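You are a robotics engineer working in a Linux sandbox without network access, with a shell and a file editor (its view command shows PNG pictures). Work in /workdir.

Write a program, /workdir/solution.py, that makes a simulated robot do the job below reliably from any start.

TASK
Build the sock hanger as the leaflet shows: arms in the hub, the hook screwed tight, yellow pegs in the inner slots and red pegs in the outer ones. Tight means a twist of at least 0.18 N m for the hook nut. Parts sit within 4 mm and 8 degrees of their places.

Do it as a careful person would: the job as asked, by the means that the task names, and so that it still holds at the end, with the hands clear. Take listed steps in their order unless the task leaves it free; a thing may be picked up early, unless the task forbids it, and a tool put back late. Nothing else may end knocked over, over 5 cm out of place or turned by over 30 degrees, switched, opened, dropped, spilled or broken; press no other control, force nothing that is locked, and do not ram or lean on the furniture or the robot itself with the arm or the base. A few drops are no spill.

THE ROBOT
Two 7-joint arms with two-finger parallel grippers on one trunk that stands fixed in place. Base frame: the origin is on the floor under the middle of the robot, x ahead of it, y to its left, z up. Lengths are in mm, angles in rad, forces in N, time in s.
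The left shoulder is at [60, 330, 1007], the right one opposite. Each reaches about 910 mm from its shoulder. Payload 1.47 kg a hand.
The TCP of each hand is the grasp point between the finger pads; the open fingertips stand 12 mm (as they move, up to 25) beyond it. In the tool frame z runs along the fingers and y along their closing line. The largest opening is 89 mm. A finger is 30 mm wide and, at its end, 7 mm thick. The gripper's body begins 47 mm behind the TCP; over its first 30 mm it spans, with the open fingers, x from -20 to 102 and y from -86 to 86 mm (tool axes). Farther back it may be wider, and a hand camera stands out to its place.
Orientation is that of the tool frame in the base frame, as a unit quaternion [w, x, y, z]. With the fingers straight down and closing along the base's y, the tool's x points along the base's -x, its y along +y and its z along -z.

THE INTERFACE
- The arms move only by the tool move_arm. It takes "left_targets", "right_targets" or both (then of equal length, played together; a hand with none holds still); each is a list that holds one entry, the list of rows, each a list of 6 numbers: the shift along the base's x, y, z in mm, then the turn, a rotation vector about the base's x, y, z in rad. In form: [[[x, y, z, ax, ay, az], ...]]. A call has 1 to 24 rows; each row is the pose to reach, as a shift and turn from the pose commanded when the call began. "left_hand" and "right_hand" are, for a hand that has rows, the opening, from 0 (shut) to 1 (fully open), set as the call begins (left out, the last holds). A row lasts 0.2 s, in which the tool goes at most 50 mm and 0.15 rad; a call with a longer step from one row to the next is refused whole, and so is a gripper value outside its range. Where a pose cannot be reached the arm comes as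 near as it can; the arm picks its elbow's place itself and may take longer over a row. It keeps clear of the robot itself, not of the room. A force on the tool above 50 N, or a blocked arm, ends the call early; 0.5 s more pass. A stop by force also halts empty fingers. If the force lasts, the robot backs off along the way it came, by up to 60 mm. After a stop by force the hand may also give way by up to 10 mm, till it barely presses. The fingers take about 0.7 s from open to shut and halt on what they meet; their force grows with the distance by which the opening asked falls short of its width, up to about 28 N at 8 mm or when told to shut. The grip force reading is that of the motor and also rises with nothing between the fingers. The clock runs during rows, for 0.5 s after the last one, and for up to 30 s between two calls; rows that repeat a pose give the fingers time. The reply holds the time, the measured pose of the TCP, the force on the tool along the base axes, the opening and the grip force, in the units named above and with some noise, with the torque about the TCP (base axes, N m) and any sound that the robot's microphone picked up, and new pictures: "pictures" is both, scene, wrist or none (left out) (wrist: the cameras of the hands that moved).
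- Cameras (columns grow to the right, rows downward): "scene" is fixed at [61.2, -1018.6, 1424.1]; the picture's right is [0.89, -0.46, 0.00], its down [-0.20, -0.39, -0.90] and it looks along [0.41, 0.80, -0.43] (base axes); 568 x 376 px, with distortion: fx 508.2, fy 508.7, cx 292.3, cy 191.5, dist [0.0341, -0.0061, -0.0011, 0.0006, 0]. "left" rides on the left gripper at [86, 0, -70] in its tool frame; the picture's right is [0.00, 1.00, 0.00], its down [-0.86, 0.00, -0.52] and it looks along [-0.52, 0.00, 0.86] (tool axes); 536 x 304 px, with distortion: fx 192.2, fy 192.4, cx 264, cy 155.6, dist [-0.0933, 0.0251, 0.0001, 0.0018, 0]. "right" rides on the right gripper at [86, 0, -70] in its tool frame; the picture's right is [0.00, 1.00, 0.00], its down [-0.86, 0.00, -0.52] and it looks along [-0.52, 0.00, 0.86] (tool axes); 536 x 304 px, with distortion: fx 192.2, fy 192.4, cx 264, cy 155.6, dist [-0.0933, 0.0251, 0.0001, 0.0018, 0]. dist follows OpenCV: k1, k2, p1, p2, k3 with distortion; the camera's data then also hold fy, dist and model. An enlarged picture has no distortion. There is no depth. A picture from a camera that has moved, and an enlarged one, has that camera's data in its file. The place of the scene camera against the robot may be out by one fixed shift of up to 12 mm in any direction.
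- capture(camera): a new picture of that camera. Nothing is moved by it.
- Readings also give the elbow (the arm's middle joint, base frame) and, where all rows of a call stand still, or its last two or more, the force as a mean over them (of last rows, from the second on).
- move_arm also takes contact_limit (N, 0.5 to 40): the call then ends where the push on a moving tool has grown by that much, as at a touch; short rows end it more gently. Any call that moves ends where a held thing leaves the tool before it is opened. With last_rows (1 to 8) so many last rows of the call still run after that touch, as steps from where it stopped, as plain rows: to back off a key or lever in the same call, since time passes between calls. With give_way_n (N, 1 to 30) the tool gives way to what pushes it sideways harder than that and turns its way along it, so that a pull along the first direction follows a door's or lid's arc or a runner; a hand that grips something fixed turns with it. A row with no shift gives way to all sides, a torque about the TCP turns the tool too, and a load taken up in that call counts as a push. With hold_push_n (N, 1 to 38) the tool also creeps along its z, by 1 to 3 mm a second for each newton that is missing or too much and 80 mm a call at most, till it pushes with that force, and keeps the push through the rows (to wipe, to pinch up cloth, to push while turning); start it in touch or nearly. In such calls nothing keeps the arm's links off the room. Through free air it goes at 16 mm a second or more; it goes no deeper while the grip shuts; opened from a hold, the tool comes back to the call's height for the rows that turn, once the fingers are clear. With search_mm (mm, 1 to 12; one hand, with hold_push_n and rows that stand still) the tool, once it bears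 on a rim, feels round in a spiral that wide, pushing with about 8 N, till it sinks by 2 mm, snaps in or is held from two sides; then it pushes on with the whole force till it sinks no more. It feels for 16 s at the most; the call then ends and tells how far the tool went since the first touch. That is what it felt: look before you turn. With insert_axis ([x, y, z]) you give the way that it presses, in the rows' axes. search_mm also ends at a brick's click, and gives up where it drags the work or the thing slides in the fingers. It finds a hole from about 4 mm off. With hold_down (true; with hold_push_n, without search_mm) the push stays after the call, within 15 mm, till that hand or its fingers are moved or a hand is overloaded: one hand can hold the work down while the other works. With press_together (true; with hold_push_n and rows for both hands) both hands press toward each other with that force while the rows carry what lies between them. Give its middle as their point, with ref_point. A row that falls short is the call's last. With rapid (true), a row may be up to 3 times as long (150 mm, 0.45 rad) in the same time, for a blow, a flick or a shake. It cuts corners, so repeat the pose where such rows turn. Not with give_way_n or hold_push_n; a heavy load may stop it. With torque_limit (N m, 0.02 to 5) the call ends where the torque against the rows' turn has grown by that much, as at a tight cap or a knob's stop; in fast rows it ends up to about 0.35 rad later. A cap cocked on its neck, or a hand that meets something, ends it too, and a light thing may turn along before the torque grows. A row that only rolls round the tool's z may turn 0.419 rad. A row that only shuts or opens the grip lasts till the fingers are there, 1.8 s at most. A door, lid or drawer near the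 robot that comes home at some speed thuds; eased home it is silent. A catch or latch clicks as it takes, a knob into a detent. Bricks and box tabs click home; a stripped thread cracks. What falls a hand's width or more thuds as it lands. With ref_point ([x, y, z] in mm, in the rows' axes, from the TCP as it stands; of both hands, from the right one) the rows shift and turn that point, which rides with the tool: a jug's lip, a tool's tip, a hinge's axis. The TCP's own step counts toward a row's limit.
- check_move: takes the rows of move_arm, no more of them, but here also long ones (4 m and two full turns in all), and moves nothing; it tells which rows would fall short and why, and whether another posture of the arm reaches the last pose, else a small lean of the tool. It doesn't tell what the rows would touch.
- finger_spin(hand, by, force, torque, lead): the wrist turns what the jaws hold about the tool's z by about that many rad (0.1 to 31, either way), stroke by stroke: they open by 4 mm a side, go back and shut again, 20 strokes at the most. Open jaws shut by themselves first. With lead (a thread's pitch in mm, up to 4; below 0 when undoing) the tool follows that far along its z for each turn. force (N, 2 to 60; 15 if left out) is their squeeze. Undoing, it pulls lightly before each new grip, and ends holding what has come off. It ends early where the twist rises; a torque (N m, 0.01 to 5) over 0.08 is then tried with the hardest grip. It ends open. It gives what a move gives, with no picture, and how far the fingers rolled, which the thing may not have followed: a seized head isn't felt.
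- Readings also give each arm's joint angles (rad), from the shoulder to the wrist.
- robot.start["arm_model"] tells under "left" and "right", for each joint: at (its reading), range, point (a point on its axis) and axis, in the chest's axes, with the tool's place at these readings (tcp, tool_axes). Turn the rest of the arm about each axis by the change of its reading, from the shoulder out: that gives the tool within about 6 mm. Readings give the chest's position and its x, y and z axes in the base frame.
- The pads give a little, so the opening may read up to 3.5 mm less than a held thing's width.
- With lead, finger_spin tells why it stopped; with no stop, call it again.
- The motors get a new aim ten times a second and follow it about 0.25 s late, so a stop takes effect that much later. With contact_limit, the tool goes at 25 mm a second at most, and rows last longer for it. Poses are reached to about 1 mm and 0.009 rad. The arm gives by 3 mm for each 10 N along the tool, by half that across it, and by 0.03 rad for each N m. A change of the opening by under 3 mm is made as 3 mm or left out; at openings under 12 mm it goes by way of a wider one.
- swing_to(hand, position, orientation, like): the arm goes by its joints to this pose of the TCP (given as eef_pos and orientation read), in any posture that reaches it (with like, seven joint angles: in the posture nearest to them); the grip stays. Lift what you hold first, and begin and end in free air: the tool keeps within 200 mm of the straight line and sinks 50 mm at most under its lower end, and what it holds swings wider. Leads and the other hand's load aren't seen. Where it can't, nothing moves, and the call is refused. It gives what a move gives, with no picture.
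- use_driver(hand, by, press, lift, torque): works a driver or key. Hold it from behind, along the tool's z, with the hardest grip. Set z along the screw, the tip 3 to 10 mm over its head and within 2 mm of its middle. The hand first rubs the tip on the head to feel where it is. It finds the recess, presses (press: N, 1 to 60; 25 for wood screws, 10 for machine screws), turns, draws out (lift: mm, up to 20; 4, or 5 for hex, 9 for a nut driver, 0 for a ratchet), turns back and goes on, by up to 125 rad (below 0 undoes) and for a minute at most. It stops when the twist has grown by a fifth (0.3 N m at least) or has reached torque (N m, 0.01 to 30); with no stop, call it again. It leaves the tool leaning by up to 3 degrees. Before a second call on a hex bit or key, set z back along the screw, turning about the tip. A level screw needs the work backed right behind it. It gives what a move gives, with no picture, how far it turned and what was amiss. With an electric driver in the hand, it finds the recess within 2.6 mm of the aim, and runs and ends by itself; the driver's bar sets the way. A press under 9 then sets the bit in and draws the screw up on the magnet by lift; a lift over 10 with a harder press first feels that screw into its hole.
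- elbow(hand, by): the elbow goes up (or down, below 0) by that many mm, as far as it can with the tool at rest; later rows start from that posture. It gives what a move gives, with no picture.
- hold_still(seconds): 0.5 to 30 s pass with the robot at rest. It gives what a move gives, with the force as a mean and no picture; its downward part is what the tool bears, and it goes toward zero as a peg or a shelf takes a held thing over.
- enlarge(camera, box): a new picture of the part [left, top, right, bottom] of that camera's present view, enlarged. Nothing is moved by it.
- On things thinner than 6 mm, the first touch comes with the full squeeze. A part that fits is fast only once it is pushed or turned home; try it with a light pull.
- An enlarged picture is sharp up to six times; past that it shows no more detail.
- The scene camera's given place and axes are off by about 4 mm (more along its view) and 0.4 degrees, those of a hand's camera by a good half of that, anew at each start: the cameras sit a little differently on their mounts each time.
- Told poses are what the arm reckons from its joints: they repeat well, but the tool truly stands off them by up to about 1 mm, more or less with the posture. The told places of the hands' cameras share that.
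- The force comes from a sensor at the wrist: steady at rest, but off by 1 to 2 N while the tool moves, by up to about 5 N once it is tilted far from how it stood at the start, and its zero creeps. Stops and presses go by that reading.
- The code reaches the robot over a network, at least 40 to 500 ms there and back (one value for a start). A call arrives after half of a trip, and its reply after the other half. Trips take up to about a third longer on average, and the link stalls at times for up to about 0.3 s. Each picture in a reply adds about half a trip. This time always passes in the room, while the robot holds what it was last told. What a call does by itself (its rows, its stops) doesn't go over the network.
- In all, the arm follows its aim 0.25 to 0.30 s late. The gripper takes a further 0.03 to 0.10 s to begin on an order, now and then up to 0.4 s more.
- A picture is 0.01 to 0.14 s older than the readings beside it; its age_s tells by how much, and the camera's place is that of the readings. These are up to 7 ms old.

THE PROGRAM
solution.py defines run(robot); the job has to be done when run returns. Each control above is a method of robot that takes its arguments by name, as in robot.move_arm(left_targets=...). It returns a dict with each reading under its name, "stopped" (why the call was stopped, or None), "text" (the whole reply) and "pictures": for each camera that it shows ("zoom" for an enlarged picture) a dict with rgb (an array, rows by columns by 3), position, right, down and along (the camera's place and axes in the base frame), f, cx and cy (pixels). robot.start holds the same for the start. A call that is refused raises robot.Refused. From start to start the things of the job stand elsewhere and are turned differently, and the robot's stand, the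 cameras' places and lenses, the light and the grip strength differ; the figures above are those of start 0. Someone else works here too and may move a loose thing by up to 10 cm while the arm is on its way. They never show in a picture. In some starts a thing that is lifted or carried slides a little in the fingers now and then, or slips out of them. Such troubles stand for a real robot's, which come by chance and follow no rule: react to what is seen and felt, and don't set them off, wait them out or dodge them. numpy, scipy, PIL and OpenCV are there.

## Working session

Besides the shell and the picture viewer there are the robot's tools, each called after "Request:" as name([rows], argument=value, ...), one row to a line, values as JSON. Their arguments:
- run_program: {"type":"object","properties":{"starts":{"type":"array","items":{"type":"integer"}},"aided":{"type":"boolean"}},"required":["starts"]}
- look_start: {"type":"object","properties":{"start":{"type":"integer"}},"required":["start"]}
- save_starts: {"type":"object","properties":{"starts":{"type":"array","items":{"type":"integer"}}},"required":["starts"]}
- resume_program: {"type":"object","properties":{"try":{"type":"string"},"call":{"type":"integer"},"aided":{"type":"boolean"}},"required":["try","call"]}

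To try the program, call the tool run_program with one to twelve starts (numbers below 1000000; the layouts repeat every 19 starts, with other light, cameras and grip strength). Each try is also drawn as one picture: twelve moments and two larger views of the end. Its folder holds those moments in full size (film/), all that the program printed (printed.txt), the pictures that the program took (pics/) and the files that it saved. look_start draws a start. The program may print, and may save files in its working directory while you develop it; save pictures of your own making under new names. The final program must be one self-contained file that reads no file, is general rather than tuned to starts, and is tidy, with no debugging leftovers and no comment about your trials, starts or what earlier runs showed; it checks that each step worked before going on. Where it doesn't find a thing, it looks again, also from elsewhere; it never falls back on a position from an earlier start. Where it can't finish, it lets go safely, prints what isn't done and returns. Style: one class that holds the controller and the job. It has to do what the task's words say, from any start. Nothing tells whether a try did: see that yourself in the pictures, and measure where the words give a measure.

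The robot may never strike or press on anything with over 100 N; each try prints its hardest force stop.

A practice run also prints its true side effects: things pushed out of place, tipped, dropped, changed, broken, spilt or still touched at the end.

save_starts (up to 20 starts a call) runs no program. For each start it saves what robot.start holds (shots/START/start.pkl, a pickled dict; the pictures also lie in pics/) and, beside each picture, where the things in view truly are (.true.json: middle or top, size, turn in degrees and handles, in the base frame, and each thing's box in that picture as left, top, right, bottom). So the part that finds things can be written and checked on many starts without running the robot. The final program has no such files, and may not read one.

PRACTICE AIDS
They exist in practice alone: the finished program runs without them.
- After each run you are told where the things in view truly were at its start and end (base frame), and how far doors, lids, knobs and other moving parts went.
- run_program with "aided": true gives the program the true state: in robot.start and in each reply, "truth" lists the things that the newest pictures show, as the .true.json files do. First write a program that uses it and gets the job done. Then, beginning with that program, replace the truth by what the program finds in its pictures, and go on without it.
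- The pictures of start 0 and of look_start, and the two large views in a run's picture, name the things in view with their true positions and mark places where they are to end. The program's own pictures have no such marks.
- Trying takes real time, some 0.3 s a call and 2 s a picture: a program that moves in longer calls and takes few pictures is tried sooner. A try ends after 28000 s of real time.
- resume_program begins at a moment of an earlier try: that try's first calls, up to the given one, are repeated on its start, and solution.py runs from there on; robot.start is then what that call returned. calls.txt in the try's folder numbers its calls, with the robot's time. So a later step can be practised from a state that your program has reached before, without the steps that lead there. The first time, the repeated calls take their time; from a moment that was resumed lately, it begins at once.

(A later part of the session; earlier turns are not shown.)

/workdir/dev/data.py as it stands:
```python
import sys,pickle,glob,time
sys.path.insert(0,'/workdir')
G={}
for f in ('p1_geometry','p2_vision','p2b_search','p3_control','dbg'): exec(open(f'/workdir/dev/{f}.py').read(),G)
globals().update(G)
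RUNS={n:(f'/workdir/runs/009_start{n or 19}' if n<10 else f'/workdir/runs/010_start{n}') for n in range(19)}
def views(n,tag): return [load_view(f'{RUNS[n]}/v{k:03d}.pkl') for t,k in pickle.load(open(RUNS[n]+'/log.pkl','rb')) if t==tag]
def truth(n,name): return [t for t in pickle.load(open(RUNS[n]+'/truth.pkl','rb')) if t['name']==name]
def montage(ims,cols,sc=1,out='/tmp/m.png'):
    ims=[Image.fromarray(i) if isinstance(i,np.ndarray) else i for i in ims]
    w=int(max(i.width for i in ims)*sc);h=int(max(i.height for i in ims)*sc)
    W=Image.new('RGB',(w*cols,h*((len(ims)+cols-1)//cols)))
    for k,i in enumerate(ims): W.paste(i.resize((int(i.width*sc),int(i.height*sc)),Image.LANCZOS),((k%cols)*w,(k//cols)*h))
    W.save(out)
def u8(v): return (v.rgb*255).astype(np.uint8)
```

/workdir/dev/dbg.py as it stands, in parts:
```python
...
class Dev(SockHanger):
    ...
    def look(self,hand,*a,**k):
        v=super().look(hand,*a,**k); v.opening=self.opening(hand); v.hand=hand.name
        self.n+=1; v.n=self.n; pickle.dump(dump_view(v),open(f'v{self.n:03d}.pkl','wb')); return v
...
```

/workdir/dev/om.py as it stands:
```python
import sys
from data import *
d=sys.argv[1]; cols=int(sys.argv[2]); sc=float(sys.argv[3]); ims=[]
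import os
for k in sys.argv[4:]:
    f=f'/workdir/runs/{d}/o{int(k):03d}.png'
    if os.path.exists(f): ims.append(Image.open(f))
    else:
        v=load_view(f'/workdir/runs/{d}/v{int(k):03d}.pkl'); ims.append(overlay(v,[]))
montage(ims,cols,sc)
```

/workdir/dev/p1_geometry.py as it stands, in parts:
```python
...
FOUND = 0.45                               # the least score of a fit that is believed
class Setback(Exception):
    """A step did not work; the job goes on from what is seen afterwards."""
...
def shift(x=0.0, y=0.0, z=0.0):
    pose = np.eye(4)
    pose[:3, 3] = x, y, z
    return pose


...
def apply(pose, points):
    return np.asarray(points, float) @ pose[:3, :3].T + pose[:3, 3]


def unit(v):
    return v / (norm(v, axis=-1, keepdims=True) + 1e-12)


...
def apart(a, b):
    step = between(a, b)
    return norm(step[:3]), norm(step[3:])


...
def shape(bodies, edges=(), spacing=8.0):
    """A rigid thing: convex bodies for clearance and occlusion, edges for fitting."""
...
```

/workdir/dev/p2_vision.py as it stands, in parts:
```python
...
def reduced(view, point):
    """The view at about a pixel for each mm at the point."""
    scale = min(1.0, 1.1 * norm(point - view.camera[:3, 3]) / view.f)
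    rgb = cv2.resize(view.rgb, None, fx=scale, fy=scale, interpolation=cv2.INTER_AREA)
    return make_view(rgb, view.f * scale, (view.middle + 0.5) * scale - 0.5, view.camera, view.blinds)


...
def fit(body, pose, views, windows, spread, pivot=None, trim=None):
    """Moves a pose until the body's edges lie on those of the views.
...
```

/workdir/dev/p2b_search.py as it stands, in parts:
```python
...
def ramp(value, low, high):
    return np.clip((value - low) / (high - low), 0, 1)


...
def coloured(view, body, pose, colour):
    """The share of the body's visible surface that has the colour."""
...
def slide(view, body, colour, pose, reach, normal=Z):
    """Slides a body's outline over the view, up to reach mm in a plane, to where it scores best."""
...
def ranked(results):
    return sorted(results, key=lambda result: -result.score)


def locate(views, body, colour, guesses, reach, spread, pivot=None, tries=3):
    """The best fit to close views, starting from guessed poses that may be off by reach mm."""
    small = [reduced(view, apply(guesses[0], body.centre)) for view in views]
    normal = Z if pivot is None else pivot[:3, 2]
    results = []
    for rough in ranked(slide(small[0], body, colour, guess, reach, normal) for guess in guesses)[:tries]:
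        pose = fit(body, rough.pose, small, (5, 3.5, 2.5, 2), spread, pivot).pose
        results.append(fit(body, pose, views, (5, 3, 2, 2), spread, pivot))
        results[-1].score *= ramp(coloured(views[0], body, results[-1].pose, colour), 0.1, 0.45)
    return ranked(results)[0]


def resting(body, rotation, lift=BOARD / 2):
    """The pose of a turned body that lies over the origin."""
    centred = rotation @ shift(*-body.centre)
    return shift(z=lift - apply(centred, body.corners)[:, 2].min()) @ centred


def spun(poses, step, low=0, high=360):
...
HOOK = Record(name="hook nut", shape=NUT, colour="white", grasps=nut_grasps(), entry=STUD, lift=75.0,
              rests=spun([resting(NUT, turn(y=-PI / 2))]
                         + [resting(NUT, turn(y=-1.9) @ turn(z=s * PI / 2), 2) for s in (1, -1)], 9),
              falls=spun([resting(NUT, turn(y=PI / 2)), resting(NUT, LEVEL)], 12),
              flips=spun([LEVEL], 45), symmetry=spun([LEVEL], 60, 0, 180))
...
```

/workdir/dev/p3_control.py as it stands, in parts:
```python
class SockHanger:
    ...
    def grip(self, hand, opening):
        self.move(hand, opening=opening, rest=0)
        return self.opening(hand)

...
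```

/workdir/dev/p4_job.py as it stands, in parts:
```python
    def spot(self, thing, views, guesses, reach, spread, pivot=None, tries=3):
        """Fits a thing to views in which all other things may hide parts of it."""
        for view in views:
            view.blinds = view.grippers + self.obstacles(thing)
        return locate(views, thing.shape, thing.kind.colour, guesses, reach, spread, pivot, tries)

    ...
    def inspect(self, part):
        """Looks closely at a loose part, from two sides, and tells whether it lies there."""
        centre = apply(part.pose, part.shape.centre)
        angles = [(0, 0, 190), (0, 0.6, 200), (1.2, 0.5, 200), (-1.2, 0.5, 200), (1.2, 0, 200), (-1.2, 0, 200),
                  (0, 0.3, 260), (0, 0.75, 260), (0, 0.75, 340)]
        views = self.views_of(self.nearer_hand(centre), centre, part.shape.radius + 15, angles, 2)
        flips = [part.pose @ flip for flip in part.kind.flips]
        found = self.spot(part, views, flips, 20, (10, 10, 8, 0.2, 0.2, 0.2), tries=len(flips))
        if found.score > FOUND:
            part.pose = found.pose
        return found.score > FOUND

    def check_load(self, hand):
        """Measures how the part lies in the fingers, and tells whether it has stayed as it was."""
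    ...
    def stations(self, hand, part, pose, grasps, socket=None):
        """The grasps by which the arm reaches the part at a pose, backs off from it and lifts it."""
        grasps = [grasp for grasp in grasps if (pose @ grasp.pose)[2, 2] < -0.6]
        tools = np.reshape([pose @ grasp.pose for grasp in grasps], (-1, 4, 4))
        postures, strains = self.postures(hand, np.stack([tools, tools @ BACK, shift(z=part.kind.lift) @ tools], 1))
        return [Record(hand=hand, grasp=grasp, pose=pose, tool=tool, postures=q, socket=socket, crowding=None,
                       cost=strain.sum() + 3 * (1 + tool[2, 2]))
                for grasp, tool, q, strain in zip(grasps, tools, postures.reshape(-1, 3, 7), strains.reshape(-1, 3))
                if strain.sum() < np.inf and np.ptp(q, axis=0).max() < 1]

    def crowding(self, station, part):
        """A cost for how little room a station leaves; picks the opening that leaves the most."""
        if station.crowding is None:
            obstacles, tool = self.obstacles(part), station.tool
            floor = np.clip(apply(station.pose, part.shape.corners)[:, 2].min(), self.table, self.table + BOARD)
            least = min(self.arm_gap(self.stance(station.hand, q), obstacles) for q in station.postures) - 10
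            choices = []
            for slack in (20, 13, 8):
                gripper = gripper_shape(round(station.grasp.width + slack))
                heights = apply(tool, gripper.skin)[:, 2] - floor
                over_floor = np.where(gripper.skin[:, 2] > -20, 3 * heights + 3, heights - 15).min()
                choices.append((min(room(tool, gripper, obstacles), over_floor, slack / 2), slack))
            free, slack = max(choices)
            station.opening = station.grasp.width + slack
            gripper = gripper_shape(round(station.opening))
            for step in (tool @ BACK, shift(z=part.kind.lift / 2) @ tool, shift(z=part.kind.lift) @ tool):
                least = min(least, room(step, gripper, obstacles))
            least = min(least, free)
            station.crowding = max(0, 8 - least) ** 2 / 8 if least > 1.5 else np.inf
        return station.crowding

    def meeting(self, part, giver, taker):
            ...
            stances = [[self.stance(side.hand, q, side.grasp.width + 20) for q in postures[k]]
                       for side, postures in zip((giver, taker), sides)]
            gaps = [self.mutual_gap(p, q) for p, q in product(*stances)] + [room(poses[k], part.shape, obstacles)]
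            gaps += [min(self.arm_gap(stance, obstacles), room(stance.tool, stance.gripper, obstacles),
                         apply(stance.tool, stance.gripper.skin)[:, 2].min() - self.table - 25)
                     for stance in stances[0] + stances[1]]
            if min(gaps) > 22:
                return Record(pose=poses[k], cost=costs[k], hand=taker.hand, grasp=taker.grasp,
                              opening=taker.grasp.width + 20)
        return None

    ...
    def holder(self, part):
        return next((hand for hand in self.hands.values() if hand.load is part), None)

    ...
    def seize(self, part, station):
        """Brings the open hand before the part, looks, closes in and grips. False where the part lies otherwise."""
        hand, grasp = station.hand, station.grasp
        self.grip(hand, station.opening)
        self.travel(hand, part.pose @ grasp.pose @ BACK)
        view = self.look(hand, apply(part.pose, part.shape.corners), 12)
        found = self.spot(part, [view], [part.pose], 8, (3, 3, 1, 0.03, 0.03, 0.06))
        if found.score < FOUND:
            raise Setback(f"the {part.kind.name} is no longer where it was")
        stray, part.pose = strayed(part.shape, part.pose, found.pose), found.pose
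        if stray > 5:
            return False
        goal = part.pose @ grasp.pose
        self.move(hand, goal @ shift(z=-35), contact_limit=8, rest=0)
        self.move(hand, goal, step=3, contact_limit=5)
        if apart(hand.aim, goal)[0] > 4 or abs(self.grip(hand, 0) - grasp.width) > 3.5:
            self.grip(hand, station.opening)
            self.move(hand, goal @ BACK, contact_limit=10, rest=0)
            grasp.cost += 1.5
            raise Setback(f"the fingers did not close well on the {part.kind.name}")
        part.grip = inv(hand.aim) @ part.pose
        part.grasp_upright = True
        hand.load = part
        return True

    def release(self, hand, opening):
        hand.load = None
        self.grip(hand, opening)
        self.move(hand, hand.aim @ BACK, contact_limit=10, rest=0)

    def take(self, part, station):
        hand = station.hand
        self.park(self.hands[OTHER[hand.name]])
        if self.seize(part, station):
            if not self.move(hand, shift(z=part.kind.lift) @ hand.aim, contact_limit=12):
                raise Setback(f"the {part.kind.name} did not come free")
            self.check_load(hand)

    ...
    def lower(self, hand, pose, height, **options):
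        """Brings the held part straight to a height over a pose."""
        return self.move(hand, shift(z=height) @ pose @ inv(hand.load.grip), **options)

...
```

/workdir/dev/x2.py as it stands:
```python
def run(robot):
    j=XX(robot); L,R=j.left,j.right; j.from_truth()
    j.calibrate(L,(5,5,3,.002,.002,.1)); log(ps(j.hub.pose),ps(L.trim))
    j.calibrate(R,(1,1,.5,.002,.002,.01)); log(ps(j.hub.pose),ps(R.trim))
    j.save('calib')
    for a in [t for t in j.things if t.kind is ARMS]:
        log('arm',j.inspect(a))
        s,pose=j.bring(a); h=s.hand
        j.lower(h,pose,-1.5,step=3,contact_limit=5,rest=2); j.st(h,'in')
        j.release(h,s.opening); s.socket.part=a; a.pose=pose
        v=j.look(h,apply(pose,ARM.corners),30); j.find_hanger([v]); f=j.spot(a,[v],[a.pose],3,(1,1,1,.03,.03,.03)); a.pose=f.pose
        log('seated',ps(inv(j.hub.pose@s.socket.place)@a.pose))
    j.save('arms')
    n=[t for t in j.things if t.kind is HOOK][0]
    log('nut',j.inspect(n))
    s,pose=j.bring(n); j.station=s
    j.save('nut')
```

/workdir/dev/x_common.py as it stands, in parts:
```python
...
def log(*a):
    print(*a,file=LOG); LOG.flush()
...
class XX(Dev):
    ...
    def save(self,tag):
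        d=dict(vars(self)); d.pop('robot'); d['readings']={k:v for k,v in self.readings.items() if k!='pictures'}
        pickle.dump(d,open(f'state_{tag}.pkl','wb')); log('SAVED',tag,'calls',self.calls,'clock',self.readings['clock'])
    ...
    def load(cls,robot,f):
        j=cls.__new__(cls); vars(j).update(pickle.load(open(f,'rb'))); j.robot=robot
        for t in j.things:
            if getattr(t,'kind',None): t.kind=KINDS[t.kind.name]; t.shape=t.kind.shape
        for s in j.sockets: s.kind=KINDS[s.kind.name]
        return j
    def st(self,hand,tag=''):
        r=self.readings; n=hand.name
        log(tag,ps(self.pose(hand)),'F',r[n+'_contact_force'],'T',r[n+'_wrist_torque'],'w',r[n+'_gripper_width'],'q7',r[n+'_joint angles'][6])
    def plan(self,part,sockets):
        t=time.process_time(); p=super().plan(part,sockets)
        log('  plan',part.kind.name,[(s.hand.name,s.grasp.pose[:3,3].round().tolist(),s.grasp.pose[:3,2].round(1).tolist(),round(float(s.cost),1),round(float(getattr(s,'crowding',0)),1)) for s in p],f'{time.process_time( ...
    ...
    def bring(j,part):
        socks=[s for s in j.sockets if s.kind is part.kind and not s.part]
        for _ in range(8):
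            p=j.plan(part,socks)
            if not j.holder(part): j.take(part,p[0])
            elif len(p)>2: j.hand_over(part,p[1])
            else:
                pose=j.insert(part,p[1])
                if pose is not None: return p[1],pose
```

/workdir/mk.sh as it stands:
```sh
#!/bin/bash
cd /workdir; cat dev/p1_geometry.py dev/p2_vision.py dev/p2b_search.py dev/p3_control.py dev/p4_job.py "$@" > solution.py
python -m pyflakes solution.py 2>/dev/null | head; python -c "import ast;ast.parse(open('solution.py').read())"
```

```bash
cd /workdir/runs; d=$(ls -d 0*_start1 | tail -1); echo $d; cut -c1-250 $d/log.txt
```

```text
012_start1
    locate white v[1] s=0.79 n=260 d=[ 0.4 -0.9  0.7] [ 0.2 -0.1  0.3] 0.0s
[500.16 297.09 844.16] [27.38 -0.07  0.03] [-0.51 -0.02  0.75] [-0.05  0.19 -0.01]
    locate white v[7] s=0.83 n=260 d=[1.9 0.8 0.1] [-0.1 -0.1  0.1] 0.0s
[500.17 297.09 844.1 ] [27.38 -0.05 -0.04] [-0.83  1.68  0.72] [ 0.01 -0.12  0.01]
SAVED calib calls 35 clock 53.1
    locate teal v[10, 11] s=0.76 n=325 d=[ 1.4 -0.2 -0.7] [ 0.  -0.3 -0.5] 0.2s
arm True
  plan arm [('left', [107.0, 0.0, 18.0], [-0.3, 0.0, -0.9], 0.9, 2.2), ('left', [107.0, 0.0, 18.0], [-0.3, 0.0, -0.9], 2.6, 0.0)] 1.2s call 44
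    locate teal v[12] s=0.84 n=158 d=[-0.1 -0.   0.2] [ 0.4 -0.5  0.1] 0.0s
    stop 50 stopped in row 10 (left hand): the force on the tool changed by as much as was asked; the commanded pose now l
```

```bash
cd /workdir/runs/012_start1; tail -12 calls.txt; ls film pics | head -40; cd ../../dev; python - <<'E'
from data import *
import glob
fs=sorted(glob.glob('/workdir/runs/012_start1/film/*.png'))
montage([Image.open('/workdir/runs/012_start1/o012.png').resize((536,306))]+[Image.open(f).resize((536,354)) for f in fs[-3:]],2,1.2)
E
```

```text
41 63.7 s enlarge
42 67.3 s swing_to
43 68.3 s move_arm
44 68.5 s enlarge
45 72.4 s move_arm
46 74.0 s swing_to
47 75.0 s move_arm
48 75.3 s enlarge
49 77.5 s move_arm
50 80.4 s move_arm
51 81.3 s move_arm
52 84.0 s move_arm
film:
00_0s.png
01_6s.png
02_17s.png
03_23s.png
04_28s.png
05_41s.png
06_48s.png
07_60s.png
08_67s.png
09_72s.png
10_84s.png
11_84s.png

pics:
000_left.json
000_left.png
000_right.json
000_right.png
000_scene.json
000_scene.png
008_zoom.json
008_zoom.png
011_zoom.json
011_zoom.png
015_zoom.json
015_zoom.png
019_zoom.json
019_zoom.png
022_zoom.json
022_zoom.png
026_zoom.json
026_zoom.png
034_zoom.json
034_zoom.png
037_zoom.json
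037_zoom.png
043_zoom.json
043_zoom.png
051_zoom.json
```

View /tmp/m.png

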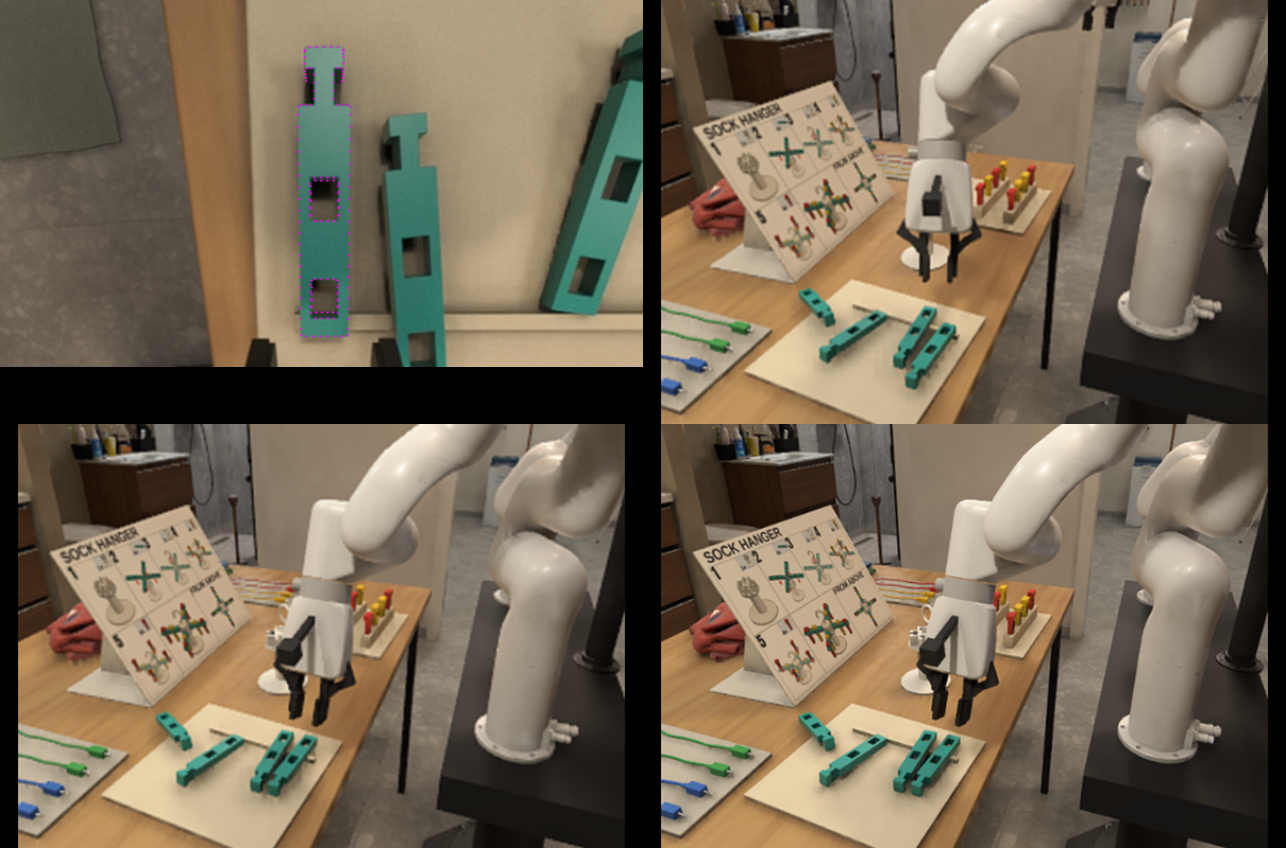

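```bash
cd /workdir && python - <<'E'
s=open('dev/p4_job.py').read()
a=s.index('        if apart(hand.aim, goal)[0] > 4 or'); b=s.index('    def release(')
s=s[:a]+'''        if apart(hand.aim, goal)[0] < 4 and abs(self.grip(hand, 0) - grasp.width) < 3.5:
            view = self.look(hand, apply(part.pose, part.shape.corners), 8)
            found = self.spot(part, [view], [part.pose], 4, (3, 3, 2, 0.05, 0.05, 0.05))
            if found.score > FOUND:
                hand.load, part.pose, part.grip = part, found.pose, inv(view.tool) @ found.pose
                part.grasp_upright = True
                return True
        self.release(hand, station.opening)
        grasp.cost += 1.0
        raise Setback(f"the fingers did not close well on the {part.kind.name}")

'''+s[b:]
s=s.replace("for slack in (20, 13, 8):","for slack in (20, 13, 8, 4.5):").replace("if least > 1.5 else","if least > 0.8 else")
s=s.replace("found = self.spot(part, views, flips, 20,","found = self.spot(part, views, flips, 40,")
open('dev/p4_job.py','w').write(s)
s=open('dev/x_common.py').read()
s=s.replace('''            p=j.plan(part,socks)
            if not j.holder(part): j.take(part,p[0])
''','''            p=j.plan(part,socks)
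            if not j.holder(part):
                try: j.take(part,p[0])
                except Setback as e:
                    log('SETBACK',e); j.left.load=j.right.load=None; log(j.inspect(part))
''')
open('dev/x_common.py','w').write(s)
E
./mk.sh dev/dbg.py dev/x_common.py dev/x2.py
cat > lg.sh <<'E'
#!/bin/bash
cd /workdir/runs; d=$(ls -d [0-9]*_start$1 | tail -1); echo $d; cut -c1-${2:-220} $d/log.txt
E
chmod +x lg.sh
```

```text
(no output)
```

Request:
run_program(starts=[1], aided=true)

```text
start 1: the program crashed; ended at 305 s after 181 calls; force stops 0; side effects: sh hook is still touched; picture: runs/013_start1/film.png
truly, at the start (base frame, mm): sock hanger hub middle [500.0, 298.0, 798.0], turned 27.0 degrees; hanger arm middle [368.0, 565.0, 758.0], turned -94.0 degrees; hanger peg middle [374.0, -8.0, 784.0], turned -93.0 degrees; hanger peg middle [380.0, 96.0, 784.0], turned -93.0 degrees; hanger arm middle [407.0, 536.0, 758.0], turned -88.0 degrees; hanger peg middle [446.0, -64.0, 784.0], turned -93.0 degrees; hanger peg middle [371.0, -60.0, 784.0], turned -93.0 degrees; hanger arm middle [498.0, 564.0, 755.0], turned -104.0 degrees; hanger peg middle [452.0, 40.0, 784.0], turned -93.0 degrees; hanger peg middle [449.0, -12.0, 784.0], turned -93.0 degrees; hanger arm middle [598.0, 520.0, 752.0], turned -34.0 degrees; hanger peg middle [377.0, 44.0, 784.0], turned -93.0 degrees; hanger peg middle [455.0, 92.0, 784.0], turned -93.0 degrees; hook nut middle [588.0, 65.0, 773.0], turned -26.0 degrees; hanger peg board middle [465.0, 13.0, 758.0], turned -93.0 degrees; yellow plug middle [674.0, -67.0, 754.0], turned -90.0 degrees
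truly, at the end (base frame, mm): sock hanger hub middle [500.0, 297.0, 798.0], turned 27.0 degrees; hanger arm middle [435.0, 263.0, 833.0], turned -153.0 degrees; hanger peg middle [374.0, -8.0, 784.0], turned -93.0 degrees; hanger peg middle [380.0, 96.0, 784.0], turned -93.0 degrees; hanger arm middle [565.0, 331.0, 833.0], turned 27.0 degrees; hanger peg middle [446.0, -64.0, 784.0], turned -93.0 degrees; hanger peg middle [371.0, -60.0, 784.0], turned -93.0 degrees; hanger arm middle [466.0, 362.0, 833.0], turned 117.0 degrees; hanger peg middle [452.0, 40.0, 784.0], turned -93.0 degrees; hanger peg middle [449.0, -12.0, 784.0], turned -93.0 degrees; hanger arm middle [533.0, 232.0, 833.0], turned -63.0 degrees; hanger peg middle [377.0, 44.0, 784.0], turned -93.0 degrees; hanger peg middle [455.0, 92.0, 784.0], turned -93.0 degrees; hook nut middle [421.0, 11.0, 912.0], turned -91.0 degrees; hanger peg board middle [465.0, 13.0, 758.0], turned -93.0 degrees; yellow plug middle [674.0, -67.0, 754.0], turned -90.0 degrees
Traceback (most recent call last):
  File "solution.py", line 1256, in run
    s,pose=j.bring(n); j.station=s
           ~~~~~~~^^^
  File "solution.py", line 1237, in bring
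    elif len(p)>2: j.hand_over(part,p[1])
                   ~~~~~~~~~~~^^^^^^^^^^^
  File "solution.py", line 1119, in hand_over
    taken = self.seize(part, meeting)
  File "solution.py", line 1097, in seize
    raise Setback(f"the fingers did not close well on the {part.kind.name}")
<run_path>.Setback: the fingers did not close well on the hook nut
```

```bash
cd /workdir; ./lg.sh 1
```

```text
013_start1
    locate white v[1] s=0.80 n=260 d=[ 0.4 -0.9  0.8] [ 0.2 -0.1  0.3] 0.1s
[500.21 297.03 844.32] [27.34 -0.03 -0.  ] [-0.61  0.15  0.65] [-0.    0.22  0.  ]
    locate white v[7] s=0.82 n=260 d=[ 2.1  0.9 -0. ] [-0.  -0.1  0.1] 0.0s
[500.08 296.91 843.62] [27.31 -0.04 -0.04] [-0.86  1.87  1.22] [ 0.07 -0.12 -0.01]
SAVED calib calls 35 clock 53.1
    locate teal v[10, 11] s=0.76 n=306 d=[ 1.5 -0.5 -0.8] [ 0.2  3.9 -0.5] 0.3s
arm True
  plan arm [('left', [102.0, 0.0, 15.0], [0.0, 0.0, -1.0], 0.1, 4.1), ('left', [102.0, 0.0, 15.0], [0.0, 0.0, -1.0], 1.7, 0.0)] 1.7s call 44
    locate teal v[12] s=0.84 n=141 d=[ 0.2 -0.1 -0.2] [-0.2 -0.1 -0. ] 0.0s
    locate teal v[13] s=0.79 n=115 d=[-0.6  0.1  0.4] [-0.1 -4.4 -0.2] 0.0s
    locate teal v[14] s=0.84 n=115 d=[0.  0.1 0. ] [0.  0.2 0. ] 0.0s
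  plan arm [('left', [102.0, 1.0, 15.0], [0.0, -0.1, -1.0], 0.0, 0.0), ('left', [102.0, 1.0, 15.0], [0.0, -0.1, -1.0], 0.0, 0.0)] 0.1s call 54
    locate teal v[15] s=0.78 n=116 d=[ 0.1  0.1 -1.1] [-0.2  0.8  0. ] 0.0s
    locate teal v[16] s=0.79 n=116 d=[-0.   0.   0.2] [ 0.1 -0.1 -0.1] 0.0s
    locate None v[17] s=0.82 n=72 d=[ 0.  -0.2  0.7] [-0.   0.1  0.1] 0.0s
in [399.2 242.1 858.2] [  27.66   -0.63 -176.02] F [-1.1, -0.2, 2.8] T [0.12, -0.19, 0.02] w 22.3 q7 0.82
    locate None v[18] s=0.70 n=280 d=[ 0.3  0.2 -0.8] [-0.  -0.   0.2] 0.1s
    locate teal v[18] s=0.78 n=140 d=[ 0.1 -0.7  1.6] [ 1.7 -1.3 -0.3] 0.1s
seated [0.26 0.61 1.58] [-0.33  1.95 -0.87]
    locate teal v[19, 20] s=0.84 n=317 d=[ 1.3  0.4 -0.5] [ 0.1 -0.1 -0.3] 0.2s
arm True
  plan arm [('left', [52.0, 0.0, 15.0], [0.0, 0.0, -1.0], 0.1, 0.0), ('left', [52.0, 0.0, 15.0], [0.0, 0.0, -1.0], 0.1, 0.0)] 0.1s call 71
    locate teal v[21] s=0.85 n=143 d=[ 0.  -0.4 -0.7] [-0.4  0.2  0.1] 0.0s
    locate teal v[22] s=0.66 n=127 d=[-0.  -0.3  0.3] [ 0.  -0.1  0.1] 0.0s
    locate teal v[23] s=0.79 n=128 d=[ 0.1 -0.3 -0.5] [-0.1  0.  -0.1] 0.0s
  plan arm [('left', [52.0, -0.0, 15.0], [-0.0, 0.0, -1.0], 0.0, 0.0), ('left', [52.0, -0.0, 15.0], [-0.0, 0.0, -1.0], 0.0, 0.0)] 0.1s call 81
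    locate teal v[24] s=0.75 n=128 d=[-0.  -0.   0.1] [-0.1  0.1  0.1] 0.0s
    locate teal v[25] s=0.76 n=128 d=[ 0.   0.  -0.1] [ 0.  -0.  -0.1] 0.0s
    locate None v[26] s=0.83 n=229 d=[-0.   0.2  0.5] [-0.  -0.  -0.2] 0.0s
in [557.3 326.4 858.5] [-152.71   -0.06  179.75] F [-0.3, -0.2, 2.3] T [0.0, 0.11, 0.0] w 22.0 q7 -2.653
    locate None v[27] s=0.75 n=318 d=[-0.4 -0.4 -0.4] [-0.1  0.1 -0. ] 0.1s
    locate teal v[27] s=0.82 n=139 d=[0.3 0.3 1.1] [-0.9  1.9 -0.1] 0.0s
seated [0.39 0.17 1.12] [-0.11  2.12  0.06]
    locate teal v[28, 29] s=0.83 n=321 d=[ 0.6 -1.3  3.9] [ 4.6 -0.7  0.1] 0.3s
arm True
  plan arm [('left', [52.0, 0.0, 15.0], [0.0, 0.0, -1.0], 0.1, 0.0), ('left', [52.0, 0.0, 15.0], [0.0, 0.0, -1.0], 0.1, 0.0)] 0.1s call 98
    locate teal v[30] s=0.84 n=143 d=[ 0.2 -0.3 -0.1] [-0.2 -0.2 -0. ] 0.0s
    locate teal v[31] s=0.76 n=127 d=[0.4 0.  0.2] [-0.2 -0.3 -0.2] 0.0s
    locate teal v[32] s=0.78 n=127 d=[-0.  -0.1 -0.3] [-0.2  0.1  0. ] 0.0s
  plan arm [('left', [52.0, -0.0, 15.0], [-0.0, -0.0, -1.0], 0.0, 0.0), ('left', [52.0, -0.0, 15.0], [-0.0, -0.0, -1.0], 0.0, 0.0)] 0.1s call 108
    locate teal v[33] s=0.79 n=126 d=[-0.1  0.3 -0.8] [0.3 0.3 0. ] 0.0s
    locate teal v[34] s=0.78 n=126 d=[ 0.1 -0.2  0.5] [-0.5 -0.2 -0.1] 0.0s
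    locate None v[35] s=0.81 n=374 d=[-0.1  0.1  0.4] [-0.  -0.1  0. ] 0.1s
    stop 116 stopped in row 11 (left hand): the force on the tool changed by as much as was asked; the commanded pose now l
in [470.6 353.9 858.9] [ -62.26   -0.1  -179.27] F [-0.2, -0.2, 0.4] T [0.03, -0.01, 0.0] w 22.0 q7 -1.14
    locate None v[36] s=0.73 n=584 d=[ 0.8 -0.2 -0. ] [ 0. -0. -0.] 0.1s
    locate teal v[36] s=0.81 n=131 d=[-0.   0.4  0.8] [-1.6 -1.4 -0.1] 0.1s
seated [ 0.36 -0.13  0.84] [-0.12  2.07 -0.46]
    locate teal v[37, 38] s=0.86 n=339 d=[ 3.  -2.2  8.6] [4.7 7.7 0.2] 0.2s
arm True
  plan arm [('left', [52.0, 0.0, 15.0], [0.0, 0.0, -1.0], 0.0, 0.0), ('left', [52.0, 0.0, 15.0], [0.0, 0.0, -1.0], 0.1, 0.0)] 0.1s call 125
    locate teal v[39] s=0.82 n=143 d=[-0.1 -0.4 -0.6] [0.1 0.1 0. ] 0.0s
    locate teal v[40] s=0.70 n=126 d=[ 0.1 -0.1  0.2] [ 0.1 -0.2  0.1] 0.0s
    locate teal v[41] s=0.79 n=127 d=[ 0.2 -0.1 -0.7] [-0.1 -0.3  0. ] 0.0s
  plan arm [('left', [52.0, -0.0, 15.0], [-0.0, -0.0, -1.0], 0.0, 0.0), ('left', [52.0, -0.0, 15.0], [-0.0, -0.0, -1.0], 0.0, 0.0)] 0.0s call 135
    locate teal v[42] s=0.80 n=127 d=[ 0.  -0.1 -0.3] [-0.2 -0.1  0. ] 0.0s
    locate teal v[43] s=0.78 n=127 d=[-0.   0.1  0.3] [ 0.2  0.  -0. ] 0.0s
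    locate None v[44] s=0.81 n=394 d=[-0.2 -0.4  0.2] [ 0.  -0.  -0.1] 0.1s
in [530.6 239.1 858.2] [ 117.23   -0.27 -179.57] F [0.0, -0.5, 2.2] T [0.13, 0.05, 0.01] w 22.0 q7 2.244
    locate None v[45] s=0.74 n=590 d=[-0.3  0.3 -0.2] [ 0.  -0.1  0.1] 0.1s
    locate teal v[45] s=0.81 n=128 d=[ 0.1 -0.5  0.4] [ 1.8  1.  -0.1] 0.0s
seated [ 0.5  -0.1   0.42] [-0.07  2.03 -0.07]
SAVED arms calls 147 clock 240.6
    locate white v[46, 47] s=0.73 n=202 d=[-0.3 -0.4  1.7] [ 0.6  1.6 -0.3] 0.2s
nut True
  plan hook nut [('right', [10.0, -0.0, 2.0], [-1.0, 0.0, 0.0], 0.0, 0.0), ('left', [0.0, 0.0, 64.0], [0.0, 0.0, -1.0], 0.0, 0.0), ('left', [0.0, 0.0, 64.0], [0.0, 0.0, -1.0], 0.0, 0.0)] 0.5s call 153
    locate white v[48] s=0.77 n=106 d=[0.3 0.5 0.5] [ 0.1  0.3 -0.1] 0.0s
    locate white v[49] s=0.70 n=76 d=[-0.5  0.2 -0.6] [-1.6 -2.2  0.4] 0.0s
    locate white v[50] s=0.72 n=76 d=[-0.1  0.1 -0.6] [0.6 1.1 0. ] 0.0s
  plan hook nut [('right', [12.0, -0.0, 4.0], [-1.0, -0.0, -0.0], 0.0, 0.0), ('left', [0.0, 0.0, 64.0], [0.0, 0.0, -1.0], 0.0, 0.0), ('left', [0.0, 0.0, 64.0], [0.0, 0.0, -1.0], 0.0, 0.0)] 0.1s call 167
    locate white v[51] s=0.60 n=76 d=[ 0.  -0.1 -0.9] [2.6 0.  0. ] 0.0s
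    locate white v[51] s=0.60 n=76 d=[ 0.   0.  -0.7] [-0.7  0.1  0.1] 0.3s
    locate white v[52] s=0.50 n=82 d=[ 1.2 -1.5  1.4] [-2.5 -0.2  1. ] 0.0s
    locate white v[53] s=0.36 n=65 d=[-1.7 10.6  0.4] [-2.  -1.3 -2.2] 0.0s
```

```bash
cd /workdir/dev; python om.py 013_start1 3 0.5 10 11 12 48 49 50 51 52 53
```

```text
(no output)
```

View /tmp/m.png

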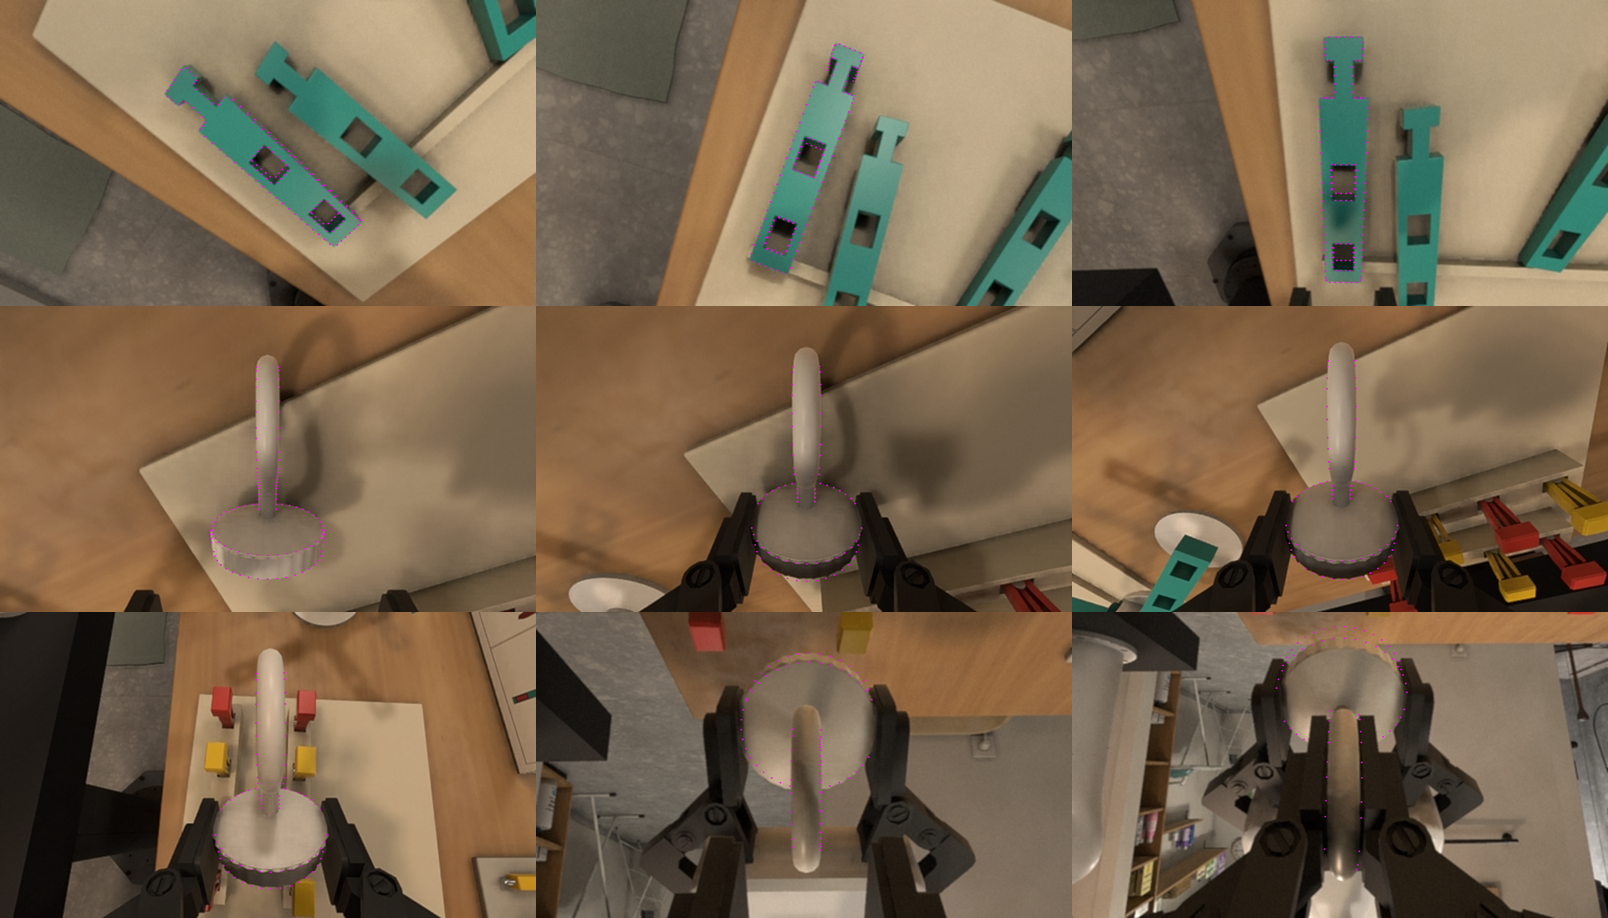

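```bash
cd /workdir && python - <<'E'
s=open('dev/p2b_search.py').read()
a=s.index('def locate('); b=s.index('def resting(')
s=s[:a]+'''def locate(views, body, colour, guesses, reach, spread, pivot=None, tries=3):
    """The best fit to close views, starting from guessed poses that may be off by reach mm.

    Without a pivot the guesses slide over the table; with one they are of a held part and slide across the view.
    """
    centre = apply(guesses[0], body.centre)
    small = [reduced(view, centre) for view in views]
    normal = Z if pivot is None else unit(centre - views[0].camera[:3, 3])
    slid = ranked(slide(small[0], body, colour, guess, reach, normal) for guess in guesses)
    results = []
    for guess in guesses[:1] + [rough.pose for rough in slid[:tries]]:
        pose = fit(body, guess, small, (5, 3.5, 2.5, 2), spread, pivot).pose
        results.append(fit(body, pose, views, (5, 3, 2, 2), spread, pivot))
        results[-1].score *= ramp(coloured(views[0], body, results[-1].pose, colour), 0.1, 0.45)
    return ranked(results)[0]


'''+s[b:]
open('dev/p2b_search.py','w').write(s)
s=open('dev/p4_job.py').read()
s=s.replace('''        angles = [(0, 0, 190), (0, 0.6, 200), (1.2, 0.5, 200), (-1.2, 0.5, 200), (1.2, 0, 200), (-1.2, 0, 200),
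                  (0, 0.3, 260), (0, 0.75, 260), (0, 0.75, 340)]''','''        angles = [(0.8, -0.15, 190), (-0.8, -0.15, 190), (0, 0.7, 210), (1.6, -0.1, 190), (-1.6, -0.1, 190),
                  (0.7, 0.7, 230), (-0.7, 0.7, 230), (0, 0.3, 260), (0, 0.75, 280), (0, 0.8, 350)]''')
s=s.replace('''        found = self.spot(part, [view], [part.pose], 8, (3, 3, 1, 0.03, 0.03, 0.06))
        if found.score < FOUND:''','''        found = self.spot(part, [view], [part.pose], 8, (3, 3, 1, 0.03, 0.03, 0.06), station.pivot)
        if found.score < FOUND * (1 if station.pivot is None else 0.6):''')
s=s.replace('''            found = self.spot(part, [view], [part.pose], 4, (3, 3, 2, 0.05, 0.05, 0.05))
            if found.score > FOUND:''','''            found = self.spot(part, [view], [part.pose], 3, (2, 2, 2, 0.05, 0.05, 0.05), view.tool @ shift(z=18))
            if found.score > FOUND * (1 if station.pivot is None else 0.6):''')
s=s.replace("socket=socket, crowding=None,","socket=socket, crowding=None, pivot=None,")
s=s.replace("opening=taker.grasp.width + 20)","opening=taker.grasp.width + 20, pivot=poses[k] @ shift(*part.shape.centre))")
open('dev/p4_job.py','w').write(s)
E
cat > dev/x3.py <<'E'
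def run(robot):
    j=XX.load(robot,'/workdir/runs/013_start1/state_arms.pkl'); L,R=j.left,j.right
    n=[t for t in j.things if t.kind is HOOK][0]
    log('nut',j.inspect(n))
    s,pose=j.bring(n); j.extra=(s.hand.name,pose)
    j.save('nut'); h=s.hand; j.st(h,'hover')
    for z in (14,12,11,10,9,8,6,4,2,0):
        ok=j.lower(h,pose,z,step=2,contact_limit=4,rest=2); j.st(h,f'z{z}')
        if not ok or j.readings[h.name+'_contact_force'][2]>2: break
    j.check_load(h); j.save('on')
E
./mk.sh dev/dbg.py dev/x_common.py dev/x3.py
```

```text
(no output)
```

Request:
resume_program(try="runs/013_start1", call=147)

```text
start 1: the program ran to its end; ended at 332 s after 51 calls; force stops 0; side effects: sh hook is still touched; picture: runs/014_start1/film.png
truly, at the start (base frame, mm): sock hanger hub middle [500.0, 298.0, 798.0], turned 27.0 degrees; hanger arm middle [368.0, 565.0, 758.0], turned -94.0 degrees; hanger peg middle [374.0, -8.0, 784.0], turned -93.0 degrees; hanger peg middle [380.0, 96.0, 784.0], turned -93.0 degrees; hanger arm middle [407.0, 536.0, 758.0], turned -88.0 degrees; hanger peg middle [446.0, -64.0, 784.0], turned -93.0 degrees; hanger peg middle [371.0, -60.0, 784.0], turned -93.0 degrees; hanger arm middle [498.0, 564.0, 755.0], turned -104.0 degrees; hanger peg middle [452.0, 40.0, 784.0], turned -93.0 degrees; hanger peg middle [449.0, -12.0, 784.0], turned -93.0 degrees; hanger arm middle [598.0, 520.0, 752.0], turned -34.0 degrees; hanger peg middle [377.0, 44.0, 784.0], turned -93.0 degrees; hanger peg middle [455.0, 92.0, 784.0], turned -93.0 degrees; hook nut middle [588.0, 65.0, 773.0], turned -26.0 degrees; hanger peg board middle [465.0, 13.0, 758.0], turned -93.0 degrees; yellow plug middle [674.0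, -67.0, 754.0], turned -90.0 degrees
truly, at the end (base frame, mm): sock hanger hub middle [500.0, 298.0, 799.0], turned 27.0 degrees; hanger arm middle [436.0, 265.0, 835.0], turned -153.0 degrees; hanger peg middle [374.0, -8.0, 784.0], turned -93.0 degrees; hanger peg middle [380.0, 96.0, 784.0], turned -93.0 degrees; hanger arm middle [566.0, 332.0, 833.0], turned 27.0 degrees; hanger peg middle [446.0, -64.0, 784.0], turned -93.0 degrees; hanger peg middle [371.0, -60.0, 784.0], turned -93.0 degrees; hanger arm middle [468.0, 363.0, 834.0], turned 117.0 degrees; hanger peg middle [452.0, 40.0, 784.0], turned -93.0 degrees; hanger peg middle [449.0, -12.0, 784.0], turned -93.0 degrees; hanger arm middle [535.0, 233.0, 834.0], turned -63.0 degrees; hanger peg middle [377.0, 44.0, 784.0], turned -93.0 degrees; hanger peg middle [455.0, 92.0, 784.0], turned -93.0 degrees; hook nut middle [502.0, 299.0, 894.0], turned 28.0 degrees; sock hanger leaflet middle [792.0, 258.0, 873.0], turned -88.0 degrees; hanger arm board middle [468.0, 558.0, 748.0], turned -94.0 degrees
```

```bash
cd /workdir; ./lg.sh 1
```

```text
014_start1
    locate white v[46, 47] s=0.71 n=253 d=[-0.5 -0.1  0.9] [ 0.4  0.9 -0.3] 0.3s
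nut True
  plan hook nut [('right', [10.0, -0.0, 2.0], [-1.0, 0.0, 0.0], 0.0, 0.0), ('left', [0.0, 0.0, 64.0], [0.0, 0.0, -1.0], 0.0, 0.0), ('left', [0.0, 0.0, 64.0], [0.0, 0.0, -1.0], 0.0, 0.0)] 0.5s call 153
    locate white v[48] s=0.71 n=107 d=[0.4 0.7 0.8] [ 0.6  0.5 -0. ] 0.0s
    locate white v[49] s=0.68 n=76 d=[ 0.2  1.  -0. ] [-1.2 -2.1 -0.5] 0.0s
    locate white v[50] s=0.57 n=76 d=[-1.   0.5 -1.4] [-0.2 -0.5  0.1] 0.0s
    locate white v[50] s=0.57 n=76 d=[-1.   0.4 -1.4] [-0.3 -0.5  0.1] 0.2s
  plan hook nut [('right', [11.0, -0.0, 4.0], [-1.0, -0.0, -0.0], 0.0, 0.0), ('left', [0.0, 0.0, 64.0], [0.0, 0.0, -1.0], 0.0, 0.0), ('left', [0.0, 0.0, 64.0], [0.0, 0.0, -1.0], 0.0, 0.0)] 0.1s call 167
    locate white v[51] s=0.63 n=76 d=[-0.1  0.  -0.2] [ 1.   0.1 -0. ] 0.1s
    locate white v[51] s=0.63 n=76 d=[-0.1  0.  -0.3] [ 1.   0.1 -0. ] 0.3s
    locate white v[52] s=0.72 n=68 d=[0.2 1.  2.7] [-2.   0.2  0. ] 0.0s
    locate white v[53] s=0.70 n=56 d=[ 0.1  0.9 -0.1] [-0.4  0.5  0.2] 0.0s
    locate white v[54] s=0.63 n=70 d=[-0.1 -1.6 -0.2] [-2.9  0.1  0. ] 0.0s
    locate white v[54] s=0.68 n=70 d=[-0.1  2.1  0. ] [-1.1  0.1  0.1] 0.2s
  plan hook nut [('left', [5.0, -0.0, 65.0], [-0.1, 0.0, -1.0], 0.0, 0.0), ('left', [5.0, -0.0, 65.0], [-0.1, 0.0, -1.0], 0.0, 0.0)] 0.1s call 184
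    locate white v[55] s=0.61 n=70 d=[-1.2 -0.8  1.7] [-0.7  1.4 -0.1] 0.0s
    locate white v[55] s=0.63 n=70 d=[ 1.   0.3 -1.5] [ 0.8 -1.6 -0.1] 0.2s
    locate white v[56] s=0.62 n=70 d=[ 0.1 -0.1  0. ] [ 0.  -0.1 -0.1] 0.0s
    locate white v[56] s=0.63 n=70 d=[ 0.1 -0.1 -0. ] [ 0.  -0.1 -0.1] 0.2s
    locate None v[57] s=0.81 n=329 d=[0.  0.4 0.6] [-0.1  0.   0.1] 0.2s
SAVED nut calls 191 clock 322.9
hover [504.4 299.5 923.4] [-152.68   -3.7  -179.84] F [-0.1, -0.5, -0.5] T [0.07, -0.01, 0.0] w 8.1 q7 -2.634
z14 [504.6 299.5 920.8] [-152.68   -3.7  -179.84] F [0.0, -0.4, -0.3] T [0.04, 0.0, 0.01] w 8.1 q7 -2.634
z12 [504.6 299.4 920. ] [-152.68   -3.7  -179.84] F [0.0, -0.6, -0.2] T [0.06, 0.03, 0.0] w 8.1 q7 -2.634
z11 [504.4 298.9 919.4] [-152.68   -3.81 -179.86] F [-0.8, -0.8, 2.0] T [0.0, 0.1, 0.0] w 8.1 q7 -2.634
z10 [504.  299.2 916.9] [-152.68   -3.64  179.94] F [-0.2, -0.1, -1.2] T [0.12, -0.04, 0.02] w 8.1 q7 -2.63
z9 [504.1 299.2 916.9] [-152.68   -3.64  179.94] F [-0.4, -0.2, -0.3] T [0.1, -0.01, 0.01] w 8.1 q7 -2.63
z8 [504.1 299.2 916.8] [-152.68   -3.64  179.94] F [-1.0, -0.7, 2.5] T [0.12, -0.02, 0.01] w 8.1 q7 -2.63
    locate white v[58] s=0.66 n=70 d=[ 1.3  0.6 -0.5] [ 0.9 -1.7 -0. ] 0.0s
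SAVED on calls 198 clock 331.9
```

```bash
cd /workdir/dev; python om.py 014_start1 2 0.7 54 55 57 58
```

```text
(no output)
```

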